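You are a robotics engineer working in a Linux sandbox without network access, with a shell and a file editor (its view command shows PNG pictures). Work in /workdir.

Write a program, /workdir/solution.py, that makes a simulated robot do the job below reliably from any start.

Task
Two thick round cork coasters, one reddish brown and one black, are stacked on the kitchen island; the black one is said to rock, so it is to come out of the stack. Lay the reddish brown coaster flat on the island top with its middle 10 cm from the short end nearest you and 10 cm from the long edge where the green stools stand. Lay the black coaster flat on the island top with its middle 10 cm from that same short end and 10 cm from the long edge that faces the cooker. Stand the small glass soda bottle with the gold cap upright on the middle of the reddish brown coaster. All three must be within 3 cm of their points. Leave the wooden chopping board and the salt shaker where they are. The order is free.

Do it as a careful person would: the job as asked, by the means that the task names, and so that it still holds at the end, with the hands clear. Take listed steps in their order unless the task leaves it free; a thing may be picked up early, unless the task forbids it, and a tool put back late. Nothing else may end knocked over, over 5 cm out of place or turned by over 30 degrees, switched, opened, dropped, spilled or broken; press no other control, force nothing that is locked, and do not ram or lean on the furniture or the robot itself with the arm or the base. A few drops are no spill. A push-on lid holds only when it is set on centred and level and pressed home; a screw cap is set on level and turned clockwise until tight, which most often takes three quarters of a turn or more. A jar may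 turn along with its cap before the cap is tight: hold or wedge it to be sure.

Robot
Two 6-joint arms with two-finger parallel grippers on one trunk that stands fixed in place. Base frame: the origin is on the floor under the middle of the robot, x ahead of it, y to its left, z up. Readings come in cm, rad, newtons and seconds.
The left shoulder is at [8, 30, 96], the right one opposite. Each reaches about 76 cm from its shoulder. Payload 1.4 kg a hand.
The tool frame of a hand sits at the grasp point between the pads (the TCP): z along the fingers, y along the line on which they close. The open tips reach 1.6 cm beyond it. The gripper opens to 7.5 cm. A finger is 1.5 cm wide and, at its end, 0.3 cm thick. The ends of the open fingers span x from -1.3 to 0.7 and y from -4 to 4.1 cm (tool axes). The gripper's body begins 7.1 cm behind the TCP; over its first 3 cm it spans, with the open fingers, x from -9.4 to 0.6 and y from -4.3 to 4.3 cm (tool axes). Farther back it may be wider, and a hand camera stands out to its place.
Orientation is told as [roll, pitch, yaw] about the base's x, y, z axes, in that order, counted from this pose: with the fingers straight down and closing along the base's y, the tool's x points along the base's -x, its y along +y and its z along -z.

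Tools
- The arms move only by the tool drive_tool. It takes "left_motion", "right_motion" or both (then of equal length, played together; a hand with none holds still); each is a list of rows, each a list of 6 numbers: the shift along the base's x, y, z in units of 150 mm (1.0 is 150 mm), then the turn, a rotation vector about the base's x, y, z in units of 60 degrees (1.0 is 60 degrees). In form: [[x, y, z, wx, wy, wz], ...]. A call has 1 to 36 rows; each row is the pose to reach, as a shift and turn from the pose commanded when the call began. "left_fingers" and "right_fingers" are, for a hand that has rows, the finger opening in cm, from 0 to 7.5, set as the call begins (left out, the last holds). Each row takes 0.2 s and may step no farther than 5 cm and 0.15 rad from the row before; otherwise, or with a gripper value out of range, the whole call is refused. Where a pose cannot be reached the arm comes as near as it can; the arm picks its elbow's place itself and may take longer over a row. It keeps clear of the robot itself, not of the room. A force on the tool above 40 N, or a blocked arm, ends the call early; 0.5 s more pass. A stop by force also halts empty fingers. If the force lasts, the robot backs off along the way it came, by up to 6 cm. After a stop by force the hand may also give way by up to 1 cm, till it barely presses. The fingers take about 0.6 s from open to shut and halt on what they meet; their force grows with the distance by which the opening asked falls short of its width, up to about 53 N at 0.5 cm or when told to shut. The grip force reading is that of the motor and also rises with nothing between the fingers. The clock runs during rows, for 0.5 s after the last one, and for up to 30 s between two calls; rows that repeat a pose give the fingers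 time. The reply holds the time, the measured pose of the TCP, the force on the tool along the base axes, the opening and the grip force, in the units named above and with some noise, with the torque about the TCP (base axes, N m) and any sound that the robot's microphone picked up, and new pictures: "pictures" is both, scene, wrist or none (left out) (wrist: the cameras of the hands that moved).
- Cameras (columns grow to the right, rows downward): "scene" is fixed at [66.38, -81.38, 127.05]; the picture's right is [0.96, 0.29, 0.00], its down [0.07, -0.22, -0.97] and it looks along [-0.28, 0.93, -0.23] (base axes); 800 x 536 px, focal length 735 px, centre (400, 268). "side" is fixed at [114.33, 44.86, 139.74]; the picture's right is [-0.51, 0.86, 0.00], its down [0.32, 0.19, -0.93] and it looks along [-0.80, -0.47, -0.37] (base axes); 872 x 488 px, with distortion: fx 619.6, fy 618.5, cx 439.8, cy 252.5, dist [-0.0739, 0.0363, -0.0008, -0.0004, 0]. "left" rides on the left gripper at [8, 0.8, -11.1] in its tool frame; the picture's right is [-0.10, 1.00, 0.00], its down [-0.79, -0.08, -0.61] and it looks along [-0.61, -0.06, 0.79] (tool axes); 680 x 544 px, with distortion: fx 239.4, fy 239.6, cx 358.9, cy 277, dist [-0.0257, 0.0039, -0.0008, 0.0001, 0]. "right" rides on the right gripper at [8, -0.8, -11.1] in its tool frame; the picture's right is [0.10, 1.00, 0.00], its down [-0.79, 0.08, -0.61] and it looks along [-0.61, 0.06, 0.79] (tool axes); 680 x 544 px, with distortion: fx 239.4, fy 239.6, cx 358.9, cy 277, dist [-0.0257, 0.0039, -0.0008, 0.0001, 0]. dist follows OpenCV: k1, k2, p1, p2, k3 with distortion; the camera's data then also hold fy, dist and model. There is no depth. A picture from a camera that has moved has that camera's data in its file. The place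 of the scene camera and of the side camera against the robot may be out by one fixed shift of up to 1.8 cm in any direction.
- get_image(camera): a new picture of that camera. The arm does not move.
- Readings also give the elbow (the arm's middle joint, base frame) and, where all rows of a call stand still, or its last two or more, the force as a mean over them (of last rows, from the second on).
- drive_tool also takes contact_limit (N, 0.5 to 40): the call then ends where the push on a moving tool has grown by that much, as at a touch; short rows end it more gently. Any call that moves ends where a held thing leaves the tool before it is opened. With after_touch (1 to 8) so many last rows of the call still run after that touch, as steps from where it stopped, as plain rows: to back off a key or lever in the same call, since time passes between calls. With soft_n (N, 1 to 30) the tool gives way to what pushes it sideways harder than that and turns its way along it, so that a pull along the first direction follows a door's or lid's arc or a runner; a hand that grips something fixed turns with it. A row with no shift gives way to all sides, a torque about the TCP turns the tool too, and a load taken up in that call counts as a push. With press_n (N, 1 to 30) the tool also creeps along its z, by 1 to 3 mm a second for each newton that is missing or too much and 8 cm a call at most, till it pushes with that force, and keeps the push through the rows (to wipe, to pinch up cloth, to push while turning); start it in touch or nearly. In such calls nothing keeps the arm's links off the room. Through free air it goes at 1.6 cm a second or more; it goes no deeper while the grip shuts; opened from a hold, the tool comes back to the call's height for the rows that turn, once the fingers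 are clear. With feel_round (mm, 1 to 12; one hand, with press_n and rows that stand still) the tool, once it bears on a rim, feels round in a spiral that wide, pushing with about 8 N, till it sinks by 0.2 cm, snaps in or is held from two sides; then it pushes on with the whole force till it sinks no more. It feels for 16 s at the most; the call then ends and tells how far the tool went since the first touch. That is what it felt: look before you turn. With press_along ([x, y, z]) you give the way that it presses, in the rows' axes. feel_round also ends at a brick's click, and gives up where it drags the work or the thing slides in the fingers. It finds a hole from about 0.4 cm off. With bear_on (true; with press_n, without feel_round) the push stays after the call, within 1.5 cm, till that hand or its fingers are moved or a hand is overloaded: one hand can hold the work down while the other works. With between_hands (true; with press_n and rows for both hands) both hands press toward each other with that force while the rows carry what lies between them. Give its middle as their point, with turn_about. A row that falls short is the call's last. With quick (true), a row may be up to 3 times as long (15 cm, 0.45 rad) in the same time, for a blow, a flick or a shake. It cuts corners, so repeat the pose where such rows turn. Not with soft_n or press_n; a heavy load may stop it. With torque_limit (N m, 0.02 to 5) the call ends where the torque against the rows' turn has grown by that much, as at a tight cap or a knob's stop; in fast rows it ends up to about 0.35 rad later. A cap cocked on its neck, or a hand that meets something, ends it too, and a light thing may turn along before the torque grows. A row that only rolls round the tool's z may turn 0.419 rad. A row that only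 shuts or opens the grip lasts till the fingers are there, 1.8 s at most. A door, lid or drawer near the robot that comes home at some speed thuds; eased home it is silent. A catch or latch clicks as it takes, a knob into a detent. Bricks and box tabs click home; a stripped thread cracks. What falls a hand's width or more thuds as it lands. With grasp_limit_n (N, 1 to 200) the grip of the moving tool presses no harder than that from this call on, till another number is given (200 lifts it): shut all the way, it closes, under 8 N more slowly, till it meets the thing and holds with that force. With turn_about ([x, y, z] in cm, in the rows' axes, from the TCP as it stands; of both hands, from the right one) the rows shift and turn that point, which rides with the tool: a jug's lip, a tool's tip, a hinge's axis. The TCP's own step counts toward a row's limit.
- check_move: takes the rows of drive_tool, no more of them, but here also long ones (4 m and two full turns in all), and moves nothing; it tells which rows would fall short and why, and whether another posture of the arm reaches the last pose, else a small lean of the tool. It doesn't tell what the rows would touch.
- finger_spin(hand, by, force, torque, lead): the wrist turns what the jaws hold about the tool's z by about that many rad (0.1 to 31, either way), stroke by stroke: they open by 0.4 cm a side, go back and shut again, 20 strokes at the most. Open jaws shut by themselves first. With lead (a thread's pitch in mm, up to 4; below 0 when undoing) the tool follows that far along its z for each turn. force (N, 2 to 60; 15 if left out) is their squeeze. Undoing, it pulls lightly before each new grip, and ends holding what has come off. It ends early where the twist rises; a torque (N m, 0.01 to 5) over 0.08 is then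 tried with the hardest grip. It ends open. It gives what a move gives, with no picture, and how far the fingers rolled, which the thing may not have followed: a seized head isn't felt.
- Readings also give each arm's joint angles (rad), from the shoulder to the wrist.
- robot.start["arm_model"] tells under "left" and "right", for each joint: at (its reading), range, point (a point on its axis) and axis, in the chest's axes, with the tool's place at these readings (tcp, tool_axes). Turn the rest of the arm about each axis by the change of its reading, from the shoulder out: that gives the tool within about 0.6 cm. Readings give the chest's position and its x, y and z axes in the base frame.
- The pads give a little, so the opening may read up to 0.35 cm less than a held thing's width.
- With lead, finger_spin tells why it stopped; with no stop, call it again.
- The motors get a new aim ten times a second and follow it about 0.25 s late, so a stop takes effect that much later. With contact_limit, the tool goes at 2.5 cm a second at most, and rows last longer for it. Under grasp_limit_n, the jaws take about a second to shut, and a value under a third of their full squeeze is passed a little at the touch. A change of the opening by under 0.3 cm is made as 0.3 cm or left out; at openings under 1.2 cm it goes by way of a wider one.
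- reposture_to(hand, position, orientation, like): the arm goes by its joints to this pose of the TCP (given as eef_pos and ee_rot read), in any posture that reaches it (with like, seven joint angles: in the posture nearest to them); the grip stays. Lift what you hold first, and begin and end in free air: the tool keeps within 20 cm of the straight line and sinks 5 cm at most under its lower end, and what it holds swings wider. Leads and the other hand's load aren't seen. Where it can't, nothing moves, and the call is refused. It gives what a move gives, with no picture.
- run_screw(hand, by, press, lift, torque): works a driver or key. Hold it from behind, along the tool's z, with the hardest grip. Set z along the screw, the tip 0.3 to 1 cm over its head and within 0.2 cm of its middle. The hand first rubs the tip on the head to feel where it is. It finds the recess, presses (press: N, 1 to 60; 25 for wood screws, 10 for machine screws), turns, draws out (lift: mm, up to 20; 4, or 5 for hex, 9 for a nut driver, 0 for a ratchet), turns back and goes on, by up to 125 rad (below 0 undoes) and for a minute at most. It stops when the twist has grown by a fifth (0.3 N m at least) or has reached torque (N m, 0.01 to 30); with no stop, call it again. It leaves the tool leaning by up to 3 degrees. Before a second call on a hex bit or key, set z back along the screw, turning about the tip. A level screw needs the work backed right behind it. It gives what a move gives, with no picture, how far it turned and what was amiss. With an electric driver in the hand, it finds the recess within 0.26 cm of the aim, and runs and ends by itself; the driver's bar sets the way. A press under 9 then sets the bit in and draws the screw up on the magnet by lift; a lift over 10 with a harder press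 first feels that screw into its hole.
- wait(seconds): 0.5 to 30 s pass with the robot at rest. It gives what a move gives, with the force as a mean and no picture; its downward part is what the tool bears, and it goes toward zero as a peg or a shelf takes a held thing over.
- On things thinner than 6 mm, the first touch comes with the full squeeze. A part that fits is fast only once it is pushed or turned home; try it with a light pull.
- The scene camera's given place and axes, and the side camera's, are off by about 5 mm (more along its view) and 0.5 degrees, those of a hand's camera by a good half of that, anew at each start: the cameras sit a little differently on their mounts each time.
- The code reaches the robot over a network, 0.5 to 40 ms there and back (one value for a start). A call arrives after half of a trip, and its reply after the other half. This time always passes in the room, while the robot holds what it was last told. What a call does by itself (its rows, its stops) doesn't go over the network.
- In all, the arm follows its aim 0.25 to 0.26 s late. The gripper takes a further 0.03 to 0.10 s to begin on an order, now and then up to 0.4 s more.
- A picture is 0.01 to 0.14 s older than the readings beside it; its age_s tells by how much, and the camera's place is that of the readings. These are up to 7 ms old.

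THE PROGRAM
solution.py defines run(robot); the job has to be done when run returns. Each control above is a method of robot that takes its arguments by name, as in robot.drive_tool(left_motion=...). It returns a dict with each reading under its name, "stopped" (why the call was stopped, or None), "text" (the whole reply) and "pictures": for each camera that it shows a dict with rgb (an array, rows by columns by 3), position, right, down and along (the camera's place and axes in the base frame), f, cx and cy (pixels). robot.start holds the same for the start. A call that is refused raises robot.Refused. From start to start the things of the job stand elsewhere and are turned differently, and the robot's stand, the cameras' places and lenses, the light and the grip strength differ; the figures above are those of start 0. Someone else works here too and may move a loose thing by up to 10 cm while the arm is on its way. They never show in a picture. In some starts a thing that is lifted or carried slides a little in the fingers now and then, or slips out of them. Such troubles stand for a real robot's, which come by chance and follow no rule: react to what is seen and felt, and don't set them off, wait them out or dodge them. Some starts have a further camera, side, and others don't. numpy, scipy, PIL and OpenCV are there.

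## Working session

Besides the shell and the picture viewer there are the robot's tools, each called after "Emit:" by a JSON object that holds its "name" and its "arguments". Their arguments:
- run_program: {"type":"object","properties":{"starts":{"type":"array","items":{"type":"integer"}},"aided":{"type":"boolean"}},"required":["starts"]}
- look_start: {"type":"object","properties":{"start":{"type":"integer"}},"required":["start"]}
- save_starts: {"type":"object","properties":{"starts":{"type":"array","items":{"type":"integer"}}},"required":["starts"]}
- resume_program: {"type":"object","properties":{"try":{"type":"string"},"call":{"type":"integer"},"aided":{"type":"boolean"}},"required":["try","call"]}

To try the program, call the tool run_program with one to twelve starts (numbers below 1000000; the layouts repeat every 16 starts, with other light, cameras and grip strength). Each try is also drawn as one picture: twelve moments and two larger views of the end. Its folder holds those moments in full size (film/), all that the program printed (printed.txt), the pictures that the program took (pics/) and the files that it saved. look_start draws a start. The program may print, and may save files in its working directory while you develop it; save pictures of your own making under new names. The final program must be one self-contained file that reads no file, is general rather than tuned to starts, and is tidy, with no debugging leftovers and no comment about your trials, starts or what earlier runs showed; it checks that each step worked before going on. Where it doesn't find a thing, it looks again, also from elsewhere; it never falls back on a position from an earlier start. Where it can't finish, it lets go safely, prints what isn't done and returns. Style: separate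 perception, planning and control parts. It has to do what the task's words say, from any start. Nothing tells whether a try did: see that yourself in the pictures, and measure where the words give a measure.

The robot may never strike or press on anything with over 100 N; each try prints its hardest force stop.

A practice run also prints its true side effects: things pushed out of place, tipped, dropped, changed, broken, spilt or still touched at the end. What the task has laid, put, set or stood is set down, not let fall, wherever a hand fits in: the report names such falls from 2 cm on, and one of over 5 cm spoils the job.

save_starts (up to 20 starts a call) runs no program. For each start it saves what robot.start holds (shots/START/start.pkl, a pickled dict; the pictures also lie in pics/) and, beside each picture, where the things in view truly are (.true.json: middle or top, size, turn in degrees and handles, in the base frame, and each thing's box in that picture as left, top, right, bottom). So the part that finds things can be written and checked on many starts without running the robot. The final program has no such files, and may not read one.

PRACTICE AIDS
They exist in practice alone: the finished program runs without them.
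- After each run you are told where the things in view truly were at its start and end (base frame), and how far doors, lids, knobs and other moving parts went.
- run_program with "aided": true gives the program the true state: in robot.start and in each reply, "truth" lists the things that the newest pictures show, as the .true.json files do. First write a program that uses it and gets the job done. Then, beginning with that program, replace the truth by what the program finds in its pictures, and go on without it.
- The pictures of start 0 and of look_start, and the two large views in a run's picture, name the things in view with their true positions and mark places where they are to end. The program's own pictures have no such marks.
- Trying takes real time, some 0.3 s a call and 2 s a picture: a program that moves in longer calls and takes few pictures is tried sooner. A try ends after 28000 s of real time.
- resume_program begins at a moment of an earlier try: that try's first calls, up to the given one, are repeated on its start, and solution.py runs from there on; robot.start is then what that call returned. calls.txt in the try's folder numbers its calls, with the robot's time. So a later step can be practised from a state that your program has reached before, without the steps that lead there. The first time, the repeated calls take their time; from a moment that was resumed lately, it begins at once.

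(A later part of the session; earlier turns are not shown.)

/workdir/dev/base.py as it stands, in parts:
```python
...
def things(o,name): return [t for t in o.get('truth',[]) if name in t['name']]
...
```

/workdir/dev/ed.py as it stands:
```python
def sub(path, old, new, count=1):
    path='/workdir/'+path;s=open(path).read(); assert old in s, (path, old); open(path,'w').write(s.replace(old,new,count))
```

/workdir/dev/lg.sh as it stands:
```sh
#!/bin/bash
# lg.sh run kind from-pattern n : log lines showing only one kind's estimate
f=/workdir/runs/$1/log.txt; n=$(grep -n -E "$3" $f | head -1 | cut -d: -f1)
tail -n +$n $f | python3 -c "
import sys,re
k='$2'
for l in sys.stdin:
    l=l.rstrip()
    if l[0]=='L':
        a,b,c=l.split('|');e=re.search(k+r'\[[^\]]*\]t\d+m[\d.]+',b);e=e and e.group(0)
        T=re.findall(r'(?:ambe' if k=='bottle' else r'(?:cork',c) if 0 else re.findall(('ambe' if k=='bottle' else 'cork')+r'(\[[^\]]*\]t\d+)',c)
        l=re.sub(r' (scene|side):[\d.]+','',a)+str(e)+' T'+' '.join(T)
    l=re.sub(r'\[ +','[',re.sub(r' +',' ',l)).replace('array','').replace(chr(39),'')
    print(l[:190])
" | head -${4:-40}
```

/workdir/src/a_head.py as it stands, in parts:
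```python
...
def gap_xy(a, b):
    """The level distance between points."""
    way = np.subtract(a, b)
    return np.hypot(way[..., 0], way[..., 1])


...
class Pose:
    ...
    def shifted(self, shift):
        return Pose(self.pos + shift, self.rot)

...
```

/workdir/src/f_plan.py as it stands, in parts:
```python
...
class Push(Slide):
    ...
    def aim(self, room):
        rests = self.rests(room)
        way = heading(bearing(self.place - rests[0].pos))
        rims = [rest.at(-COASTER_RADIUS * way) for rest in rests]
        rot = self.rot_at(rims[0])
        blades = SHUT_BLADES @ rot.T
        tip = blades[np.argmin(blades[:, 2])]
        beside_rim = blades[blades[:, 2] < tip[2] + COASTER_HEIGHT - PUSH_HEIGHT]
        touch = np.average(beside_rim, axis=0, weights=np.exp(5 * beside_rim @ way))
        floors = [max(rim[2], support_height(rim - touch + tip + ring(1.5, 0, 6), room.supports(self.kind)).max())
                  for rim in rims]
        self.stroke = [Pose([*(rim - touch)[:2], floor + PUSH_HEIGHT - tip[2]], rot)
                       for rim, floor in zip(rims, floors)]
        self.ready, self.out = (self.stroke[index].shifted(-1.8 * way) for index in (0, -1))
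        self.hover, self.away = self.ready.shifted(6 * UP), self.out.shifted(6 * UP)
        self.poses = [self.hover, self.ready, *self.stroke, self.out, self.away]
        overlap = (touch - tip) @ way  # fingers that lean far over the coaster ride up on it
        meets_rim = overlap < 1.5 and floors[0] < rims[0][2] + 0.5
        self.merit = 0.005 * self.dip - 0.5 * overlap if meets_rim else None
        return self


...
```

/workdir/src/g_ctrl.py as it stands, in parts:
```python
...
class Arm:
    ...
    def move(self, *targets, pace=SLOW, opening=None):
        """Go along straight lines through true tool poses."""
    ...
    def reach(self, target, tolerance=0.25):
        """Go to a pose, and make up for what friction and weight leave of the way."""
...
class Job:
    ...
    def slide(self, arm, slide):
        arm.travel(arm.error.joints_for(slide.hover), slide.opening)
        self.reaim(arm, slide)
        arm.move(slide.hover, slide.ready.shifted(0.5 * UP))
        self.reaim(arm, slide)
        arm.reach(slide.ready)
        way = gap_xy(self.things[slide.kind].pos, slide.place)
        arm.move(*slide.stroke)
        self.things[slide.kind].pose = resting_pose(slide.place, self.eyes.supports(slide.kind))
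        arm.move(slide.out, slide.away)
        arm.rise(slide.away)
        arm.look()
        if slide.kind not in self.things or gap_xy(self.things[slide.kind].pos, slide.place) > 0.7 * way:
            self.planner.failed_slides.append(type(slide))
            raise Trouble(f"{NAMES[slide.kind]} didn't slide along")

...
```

```bash
cd /workdir/dev; sed -i "s/    if l\[0\]=='L':/    if l[:1]=='L':/" lg.sh; ./lg.sh 015_start82 black 'TROUBLE' 64 2>/dev/null | grep -v -E 'look_from|relax|withdraw' | sed -E 's/ T$//; s/ w[0-9.]+$//; s/ goal \[[^]]*\]//' | cut -c1-140 | head -40; echo; ./lg.sh 015_start83 bottle 'PLAN bottle' 64 2>/dev/null | grep -B6 -A9 TROUBLE | cut -c1-130
```

```text
TROUBLE the black coaster is no longer where it was
L13 left:0.79(0.1,0.1) right:0.83(0.0,0.1) black[51.1 -7.4 92.8]t0m0.77
L14 left:0.80(0.1,0.0) right:0.88(0.4,0.1) black[51.1 -7.4 92.8]t0m0.80
PLAN black Push {hand: left, place: ([50.8, -12.6, 90. ]), swing: 0.0, dip: 60.0, roll: -90.0} 2s
#83 116 l travel<slide n14 p[50.6 3.8 101.9] dip60 e[-0.6 0.1 0.6]0.9 f[-7. 4. -2.]
L15 left:0.80(0.2,0.7) black[51.2 -7.3 92.8]t0m0.89
#87 122 l move<slide n15 p[51.5 3.8 95.5] dip60 e[0.2 -0. -0.4]0.4 f[1. 0. 1.]
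L16 left:0.80(0.2,0.2) black[51.1 -7.4 92.8]t0m0.92
#91 125 l move<reach<slide n2 p[51.3 3.8 95.1] dip61 e[0. -0.1 -0.2]0.6 f[4. -3. 0.]
#92 126 l move<reach<slide n2 p[51.3 3.8 95. ] dip60 e[0. 0. -0.4]0.1 f[4. -2. -1.]
#93 127 l move<reach<slide n2 p[51.3 3.9 95.1] dip60 e[0. 0. -0.3]0.1 f[1. -1. -2.]
#94 130 l move<slide n16 p[50.9 -2.9 96.8] dip58 e[0.1 0.3 1.4]1.7 f[-5. 3. -3.]
#95 135 l move<slide n19 p[50.6 -1.7 101.3] dip60 e[-0.3 -0.3 -0.1]0.4 f[-6. 4. -2.]
L17 left:0.84(0.3,0.2) black[51.1 -7.5 92.8]t0m0.93
TROUBLE the black coaster didnt slide along
L18 left:0.85(0.0,0.1) right:0.92(0.1,0.0) black[51.1 -7.5 92.8]t0m0.85
L19 left:0.79(0.3,0.4) right:0.88(0.1,0.2) black[51.1 -7.6 92.8]t0m0.79
PLAN black Push {hand: left, place: ([50.8, -12.6, 90. ]), swing: 0.0, dip: 60.0, roll: -90.0} 1s
#112 155 l travel<slide n13 p[50.7 3.9 101.8] dip60 e[-0.4 0.2 0.4]0.7 f[-6. 4. -4.]
L20 left:0.80(0.5,0.5) black[51.1 -7.5 92.8]t0m0.89
#116 160 l move<slide n15 p[51.7 3.6 96.3] dip60 e[0.5 -0.1 0.3]0.3 f[0. 1. 3.]
L21 left:0.79(0.1,0.2) black[51.1 -7.5 92.8]t0m0.90
#120 163 l move<reach<slide n3 p[51.2 3.9 94.5] dip61 e[-0.1 0.1 -1. ]0.9 f[5. -1. 2.]
#121 164 l move<reach<slide n3 p[51.1 3.9 94.6] dip61 e[-0.1 0.1 -0.8]1.1 f[-0. 2. -2.]
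#122 165 l move<reach<slide n3 p[51.2 3.7 95.2] dip60 e[0. -0. -0.2]0.3 f[1. -0. -0.]
#123 169 l move<slide n16 p[50.9 -3.3 96.7] dip58 e[0.1 -0.1 1.4]1.8 f[-4. 4. -2.]
#124 174 l move<slide n19 p[50.6 -1.7 101.4] dip60 e[-0.3 -0.3 -0. ]0.5 f[-6. 4. -2.]
L22 left:0.84(0.3,0.2) black[51. -8.2 92.8]t0m0.94
TROUBLE the black coaster didnt slide along
L23 left:0.85(0.1,0.1) right:0.92(0.1,0.1) black[51. -8.2 92.8]t0m0.86
L24 left:0.79(0.2,0.6) right:0.89(0.1,0.1) black[51. -8.3 92.8]t0m0.79
PLAN black Push {hand: right, place: ([50.8, -12.6, 90. ]), swing: -0.5, dip: 45.0, roll: -90.0} 2s
#141 194 r travel<slide n16 p[52.1 2.5 101.9] dip45 e[-0.4 -0.1 0.7]0.6 f[-3. -4. -1.]
L25 right:0.83(0.4,0.6) black[51. -8.2 92.8]t0m0.92
#145 200 r move<slide n14 p[52.5 2.7 94.8] dip46 e[0.1 0.1 -0.9]0.9 f[3. 3. 1.]
L26 right:0.81(0.1,0.2) black[51. -8.2 92.8]t0m0.95
#149 203 r move<reach<slide n3 p[52.3 2.6 94.3] dip46 e[0. -0. -0.8]1.0 f[4. 5. -1.]
#150 204 r move<reach<slide n3 p[52.4 2.6 95.5] dip45 e[0.1 -0. 0.3]0.4 f[4. 6. -1.]
#151 205 r move<reach<slide n2 p[52.4 2.7 95.5] dip45 e[0.1 0. 0.3]0.4 f[3. 2. 0.]
#152 208 r move<slide n15 p[52.1 -2.9 95.7] dip44 e[0. 0.6 0.4]1.1 f[4. 4. 2.]

#114 159 l move<rise<pick_up n5 p[65.5 17.6 104.2] dip12 e[0. -0.1 -1.5]2.5 f[3. -2. -5.] w2.92
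#115 160 l move<rise<pick_up n5 p[65.3 17.8 105.1] dip11 e[-0.1 0. -0.6]1.8 f[3. -2. 1.] w2.89
#116 161 l move<rise<pick_up n3 p[65.3 17.9 105.1] dip11 e[-0.1 0.1 -0.5]1.6 f[5. -1. -1.] w2.89
L20 left:0.48(0.2,0.7) bottle[64.8 17.3 90.4]t2m0.71 T
GRIP bottle h14.8 r0.1 low 0.3 F 57.2
#120 166 l move<rise<deliver n9 p[65.7 17.7 110.5] dip8 e[0.3 -0. 1.6]4.8 f[0. 0. 1.] w0.0 stopped in row 7 (left hand): the held 
TROUBLE the left arm stopped: stopped in row 7 (left hand): the held thing left the tool; the commanded pose is now the measured o
FIND bottle [66.5 17.3 90.2] -> [64.7 18.2 90. ]
L21 left:0.48(0.2,0.6) right:0.90(0.1,0.1) bottle[64.7 18.1 90. ]t0m0.60 T
#126 172 l relax<withdraw<recover n8 p[65.6 17.9 110.4] dip8 e[0. -0. 0.1]0.2 f[-1. 0. 0.] w0.0
#127 173 l move<withdraw<recover n4 p[65.4 17.9 114.1] dip7 e[-0.2 -0.1 0.4]0.6 f[-6. 1. -3.] w0.0
#128 176 l travel<look_from<look_around n12 p[32.6 30. 121. ] dip41 e[0.4 -0.1 -0.2]0.7 f[0. -2. 1.] w7.48
L22 left:0.83(0.2,0.6) right:0.90(0.1,0.0) bottle[64.7 17.9 90. ]t0m0.69 T
PLAN bottle NeckGrasp goal [53. 19.3 92.4] {hand: left, azimuth: -50.0, dip: 10.0} 1s
#134 183 l travel<pick_up n10 p[57.4 26.3 107.3] dip10 e[-0.2 -0. 0.5]1.0 f[2. -1. 1.] w7.48
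L23 left:0.48(0.1,0.6) bottle[64.7 18. 90. ]t0m0.72 T
```

```bash
cd /workdir/dev; python3 - <<'EOF'
from ed import sub
f='src/f_plan.py';g='src/g_ctrl.py'
sub(f,'''        self.ready, self.out = (self.stroke[index].shifted(-1.8 * way) for index in (0, -1))
''','''        self.stroke[0] = self.stroke[0].shifted(-0.6 * way)
        self.ready, self.out = self.stroke[0].shifted(-1.4 * way), self.stroke[-1].shifted(-1.8 * way)
''')
sub(g,'''        arm.reach(slide.ready)
        way = gap_xy(self.things[slide.kind].pos, slide.place)
        arm.move(*slide.stroke)
''','''        way = gap_xy(self.things[slide.kind].pos, slide.place)
        if isinstance(slide, Push):
            for pose in slide.stroke:
                arm.reach(pose, tolerance=0.35)
        else:
            arm.reach(slide.ready)
            arm.move(*slide.stroke)
''')
EOF
./build.sh dev
```

```text
1944 solution.py
```

Emit:
{"name": "run_program", "arguments": {"starts": [82,53,59,85,86,87,88,89,90,91,92,93]}}

```text
start 82: the program ran to its end; ended at 192 s after 145 calls; force stops 0; side effects: none; picture: runs/016_start82/film.png
truly, at the start (base frame, cm): cork trivet middle [45.2, -5.7, 96.4], turned -180.0 degrees; island top top [101.0, -5.5, 90.0], turned 0.0 degrees; cork trivet middle [46.2, -7.4, 94.0], turned -180.0 degrees; amber soda bottle middle [65.4, 19.7, 98.2], turned 19.0 degrees; chopping board middle [56.7, -5.7, 91.4], turned 180.0 degrees; right stool seat middle [65.9, 20.8, 74.7], slid to 13.5 (shut 0.0, open 14.0)
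truly, at the end (base frame, cm): cork trivet middle [48.0, 18.8, 91.2], turned -178.0 degrees; island top top [101.0, -5.5, 90.0], turned 0.0 degrees; cork trivet middle [48.7, -30.6, 91.2], turned 160.0 degrees; amber soda bottle middle [48.1, 18.7, 100.7], turned 20.0 degrees
truly, parts that move: right stool seat slides from 0 (shut) to 140 (open) mm: 135 at the start, 135 to 135 on the way, 135 at the end
All three are in place.

start 53: the program ran to its end; ended at 202 s after 152 calls; force stops 0; side effects: none; picture: runs/016_start53/film.png
truly, at the start (base frame, cm): cork trivet middle [58.6, -5.7, 96.4], turned -180.0 degrees; island top top [101.0, -5.5, 90.0], turned 0.0 degrees; cork trivet middle [59.6, -7.4, 94.0], turned -180.0 degrees; amber soda bottle middle [74.2, 22.4, 98.2], turned 84.0 degrees; right stool seat middle [65.9, 20.8, 74.7], slid to 13.5 (shut 0.0, open 14.0)
truly, at the end (base frame, cm): cork trivet middle [48.5, 18.9, 91.2], turned -177.0 degrees; island top top [101.0, -5.5, 90.0], turned 0.0 degrees; cork trivet middle [48.4, -30.6, 91.2], turned 159.0 degrees; amber soda bottle middle [48.5, 18.4, 100.6], turned 84.0 degrees
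truly, parts that move: right stool seat slides from 0 (shut) to 140 (open) mm: 135 at the start, 135 to 135 on the way, 135 at the end
All three are in place.

start 59: the program ran to its end; ended at 196 s after 144 calls; force stops 0; side effects: none; picture: runs/016_start59/film.png
truly, at the start (base frame, cm): cork trivet middle [44.9, -0.7, 96.4], turned -180.0 degrees; island top top [101.0, -0.5, 90.0], turned 0.0 degrees; cork trivet middle [45.9, -2.4, 94.0], turned -180.0 degrees; amber soda bottle middle [65.3, 26.0, 98.2], turned -147.0 degrees; right stool seat middle [65.9, 25.8, 74.7], slid to 13.5 (shut 0.0, open 14.0); chopping board middle [56.4, -0.7, 91.4], turned -180.0 degrees
truly, at the end (base frame, cm): cork trivet middle [48.1, 23.8, 91.2], turned -170.0 degrees; island top top [101.0, -0.5, 90.0], turned 0.0 degrees; cork trivet middle [48.5, -25.8, 91.2], turned 159.0 degrees; amber soda bottle middle [48.0, 23.3, 100.7], turned -147.0 degrees
truly, parts that move: right stool seat slides from 0 (shut) to 140 (open) mm: 135 at the start, 135 to 135 on the way, 135 at the end
All three are in place.

start 85: the program ran to its end; ended at 200 s after 149 calls; force stops 0; side effects: none; picture: runs/016_start85/film.png
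truly, at the start (base frame, cm): cork trivet middle [58.6, -5.7, 96.4], turned -180.0 degrees; island top top [101.0, -5.5, 90.0], turned 0.0 degrees; cork trivet middle [59.6, -7.4, 94.0], turned -180.0 degrees; amber soda bottle middle [74.2, 22.4, 98.2], turned 84.0 degrees; right stool seat middle [65.9, 20.8, 74.7], slid to 13.5 (shut 0.0, open 14.0)
truly, at the end (base frame, cm): cork trivet middle [48.8, 18.9, 91.2], turned 180.0 degrees; island top top [101.0, -5.5, 90.0], turned 0.0 degrees; cork trivet middle [48.6, -30.9, 91.2], turned 155.0 degrees; amber soda bottle middle [48.2, 18.0, 100.7], turned 87.0 degrees
truly, parts that move: right stool seat slides from 0 (shut) to 140 (open) mm: 135 at the start, 135 to 135 on the way, 135 at the end
All three are in place.

start 86: the program ran to its end; ended at 201 s after 149 calls; force stops 0; side effects: none; picture: runs/016_start86/film.png
truly, at the start (base frame, cm): cork trivet middle [49.5, 2.4, 96.4], turned -180.0 degrees; island top top [101.0, -0.5, 90.0], turned 0.0 degrees; cork trivet middle [50.5, 0.7, 94.0], turned -180.0 degrees; amber soda bottle middle [72.9, 25.5, 98.2], turned 47.0 degrees; right stool seat middle [65.9, 25.8, 74.7], slid to 13.5 (shut 0.0, open 14.0); chopping board middle [61.0, 2.4, 91.4], turned 180.0 degrees
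truly, at the end (base frame, cm): cork trivet middle [48.6, 23.8, 91.2], turned 179.0 degrees; island top top [101.0, -0.5, 90.0], turned 0.0 degrees; cork trivet middle [48.8, -25.6, 91.2], turned 169.0 degrees; amber soda bottle middle [48.7, 24.4, 100.7], turned 47.0 degrees
truly, parts that move: right stool seat slides from 0 (shut) to 140 (open) mm: 135 at the start, 135 to 135 on the way, 135 at the end
All three are in place.

start 87: the program ran to its end; ended at 191 s after 143 calls; force stops 0; side effects: none; picture: runs/016_start87/film.png
truly, at the start (base frame, cm): cork trivet middle [45.7, 4.3, 96.4], turned -180.0 degrees; island top top [101.0, 4.5, 90.0], turned 0.0 degrees; cork trivet middle [46.7, 2.6, 94.0], turned 180.0 degrees; amber soda bottle middle [69.2, 33.8, 98.2], turned -118.0 degrees; chopping board middle [57.2, 4.3, 91.4], turned 180.0 degrees; right stool seat middle [65.9, 30.8, 74.7], slid to 13.5 (shut 0.0, open 14.0)
truly, at the end (base frame, cm): cork trivet middle [48.5, 29.0, 91.2], turned -170.0 degrees; island top top [101.0, 4.5, 90.0], turned 0.0 degrees; cork trivet middle [48.5, -20.7, 91.2], turned 168.0 degrees; amber soda bottle middle [48.5, 28.8, 100.7], turned -117.0 degrees
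truly, parts that move: right stool seat slides from 0 (shut) to 140 (open) mm: 135 at the start, 135 to 135 on the way, 135 at the end
All three are in place.

start 88: the program ran to its end; ended at 252 s after 194 calls; force stops 0; side effects: none; picture: runs/016_start88/film.png
truly, at the start (base frame, cm): cork trivet middle [58.3, -0.7, 96.4], turned -180.0 degrees; island top top [96.0, -0.5, 90.0], turned 0.0 degrees; cork trivet middle [59.3, -2.4, 94.0], turned 180.0 degrees; amber soda bottle middle [76.9, 27.2, 98.2], turned 172.0 degrees; right stool seat middle [60.9, 25.8, 74.7], slid to 13.5 (shut 0.0, open 14.0)
truly, at the end (base frame, cm): cork trivet middle [43.5, 24.0, 91.2], turned -175.0 degrees; island top top [96.0, -0.5, 90.0], turned 0.0 degrees; cork trivet middle [43.7, -25.7, 91.2], turned 168.0 degrees; amber soda bottle middle [43.9, 23.9, 100.7], turned 172.0 degrees
truly, parts that move: right stool seat slides from 0 (shut) to 140 (open) mm: 135 at the start, 135 to 135 on the way, 135 at the end
the bottle has slid in the fingers
All three are in place.

start 89: the program ran to its end; ended at 360 s after 268 calls; force stops 0; side effects: none; picture: runs/016_start89/film.png
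truly, at the start (base frame, cm): cork trivet middle [53.1, 9.3, 96.4], turned -180.0 degrees; cork trivet middle [54.1, 7.6, 94.0], turned 180.0 degrees; amber soda bottle middle [76.6, 31.0, 98.2], turned 60.0 degrees; right stool seat middle [65.9, 35.8, 74.7], slid to 13.5 (shut 0.0, open 14.0); chopping board middle [64.6, 9.3, 91.4], turned 180.0 degrees
truly, at the end (base frame, cm): cork trivet middle [46.9, 34.4, 91.2], turned 179.0 degrees; island top top [101.0, 9.5, 90.0], turned 0.0 degrees; cork trivet middle [48.5, -15.5, 91.2], turned -179.0 degrees; amber soda bottle middle [47.0, 34.6, 100.6], turned 54.0 degrees
truly, parts that move: right stool seat slides from 0 (shut) to 140 (open) mm: 135 at the start, 135 to 135 on the way, 135 at the end
the left arm stopped: stopped in row 5 (left hand): the held thing left the tool; the commanded pose is now the measured one
the bottle has slid in the fingers
All three are in place.

start 90: the program ran to its end; ended at 373 s after 260 calls; force stops 0; side effects: none; picture: runs/016_start90/film.png
truly, at the start (base frame, cm): cork trivet middle [55.8, -0.7, 96.4], turned -180.0 degrees; island top top [96.0, -0.5, 90.0], turned 0.0 degrees; cork trivet middle [56.8, -2.4, 94.0], turned -180.0 degrees; amber soda bottle middle [65.1, 23.2, 98.2], turned -137.0 degrees; right stool seat middle [60.9, 25.8, 74.7], slid to 13.5 (shut 0.0, open 14.0)
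truly, at the end (base frame, cm): cork trivet middle [43.3, 24.1, 91.2], turned -101.0 degrees; island top top [96.0, -0.5, 90.0], turned 0.0 degrees; cork trivet middle [43.0, -25.8, 91.2], turned 160.0 degrees; amber soda bottle middle [43.7, 24.2, 100.7], turned -132.0 degrees
truly, parts that move: right stool seat slides from 0 (shut) to 140 (open) mm: 135 at the start, 135 to 135 on the way, 135 at the end
the black coaster can't be found
the reddish brown coaster didn't slide along
All three are in place.

start 91: the program ran to its end; ended at 197 s after 145 calls; force stops 0; side effects: none; picture: runs/016_start91/film.png
truly, at the start (base frame, cm): cork trivet middle [44.9, -0.7, 96.4], turned -180.0 degrees; island top top [101.0, -0.5, 90.0], turned 0.0 degrees; cork trivet middle [45.9, -2.4, 94.0], turned -180.0 degrees; amber soda bottle middle [65.3, 26.0, 98.2], turned -147.0 degrees; right stool seat middle [65.9, 25.8, 74.7], slid to 13.5 (shut 0.0, open 14.0); chopping board middle [56.4, -0.7, 91.4], turned -180.0 degrees
truly, at the end (base frame, cm): cork trivet middle [48.5, 24.2, 91.2], turned -170.0 degrees; island top top [101.0, -0.5, 90.0], turned 0.0 degrees; cork trivet middle [48.5, -25.7, 91.2], turned 158.0 degrees; amber soda bottle middle [48.4, 23.9, 100.7], turned -145.0 degrees
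truly, parts that move: right stool seat slides from 0 (shut) to 140 (open) mm: 135 at the start, 135 to 135 on the way, 135 at the end
All three are in place.

start 92: the program ran to its end; ended at 202 s after 149 calls; force stops 0; side effects: none; picture: runs/016_start92/film.png
truly, at the start (base frame, cm): cork trivet middle [62.0, 4.3, 96.4], turned -180.0 degrees; island top top [101.0, 4.5, 90.0], turned 0.0 degrees; cork trivet middle [63.0, 2.6, 94.0], turned -180.0 degrees; amber soda bottle middle [68.1, 31.2, 98.2], turned -160.0 degrees; right stool seat middle [65.9, 30.8, 74.7], slid to 13.5 (shut 0.0, open 14.0)
truly, at the end (base frame, cm): cork trivet middle [48.4, 28.9, 91.2], turned 179.0 degrees; island top top [101.0, 4.5, 90.0], turned 0.0 degrees; cork trivet middle [48.8, -20.6, 91.2], turned 179.0 degrees; amber soda bottle middle [48.9, 29.0, 100.6], turned -160.0 degrees
truly, parts that move: right stool seat slides from 0 (shut) to 140 (open) mm: 135 at the start, 135 to 135 on the way, 135 at the end
All three are in place.

start 93: the program ran to its end; ended at 351 s after 220 calls; force stops 0; side effects: none; picture: runs/016_start93/film.png
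truly, at the start (base frame, cm): cork trivet middle [62.3, -2.3, 96.4], turned -135.0 degrees; island top top [93.0, 28.6, 90.0], turned 45.0 degrees; cork trivet middle [64.3, -2.8, 94.0], turned -135.0 degrees; amber soda bottle middle [52.2, 31.7, 98.2], turned -47.0 degrees; right stool seat middle [49.5, 22.4, 74.7], slid to 13.5 (shut 0.0, open 14.0); right stool lever middle [40.1, 17.1, 66.0], turned to -0.0 degrees (shut 0.0, open 14.0)
truly, at the end (base frame, cm): cork trivet middle [38.5, 8.6, 91.2], turned -137.0 degrees; island top top [93.0, 28.6, 90.0], turned 45.0 degrees; cork trivet middle [79.0, -14.8, 91.2], turned -137.0 degrees; amber soda bottle middle [38.5, 8.3, 100.7], turned -47.0 degrees
truly, parts that move: right stool seat slides from 0 (shut) to 140 (open) mm: 135 at the start, 135 to 135 on the way, 135 at the end; right stool lever turns from 0 (shut) to 14 (open) degrees: -0 at the start, -0 to -0 on the way, -0 at the end
the black coaster is no longer where it was
there is no way to go on
there is no way to go on
there is no way to go on
there is no way to go on
Not in place: the black coaster
```

```bash
cd /workdir && wc -l src/*.py && cat dev/lg.sh dev/sm.sh
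```

```text
  127 src/a_head.py
   92 src/b_kin.py
  412 src/c_vision.py
  118 src/d_find.py
  274 src/e_eyes.py
  521 src/f_plan.py
  328 src/g_ctrl.py
 1872 total
#!/bin/bash
# lg.sh run kind from-pattern n : log lines showing only one kind's estimate
f=/workdir/runs/$1/log.txt; n=$(grep -n -E "$3" $f | head -1 | cut -d: -f1)
tail -n +$n $f | python3 -c "
import sys,re
k='$2'
for l in sys.stdin:
    l=l.rstrip()
    if l[:1]=='L':
        a,b,c=l.split('|');e=re.search(k+r'\[[^\]]*\]t\d+m[\d.]+',b);e=e and e.group(0)
        T=re.findall(r'(?:ambe' if k=='bottle' else r'(?:cork',c) if 0 else re.findall(('ambe' if k=='bottle' else 'cork')+r'(\[[^\]]*\]t\d+)',c)
        l=re.sub(r' (scene|side):[\d.]+','',a)+str(e)+' T'+' '.join(T)
    l=re.sub(r'\[ +','[',re.sub(r' +',' ',l)).replace('array','').replace(chr(39),'')
    print(l[:190])
" | head -${4:-40}
#!/bin/bash
# sm.sh NNN : compact summary of all tries of a run
for d in /workdir/runs/$1_*; do echo "== $(basename $d) $(grep -c '^#' $d/log.txt) moves $(tail -1 $d/log.txt) | $(tail -1 $d/printed.txt | cut -c1-100)"; grep -E '^(TROUBLE|FIND.*None$|PLAN.*(Push|Drag)|Traceback|[A-Za-z]*Error)' $d/log.txt | cut -c1-${2:-170}; done
```

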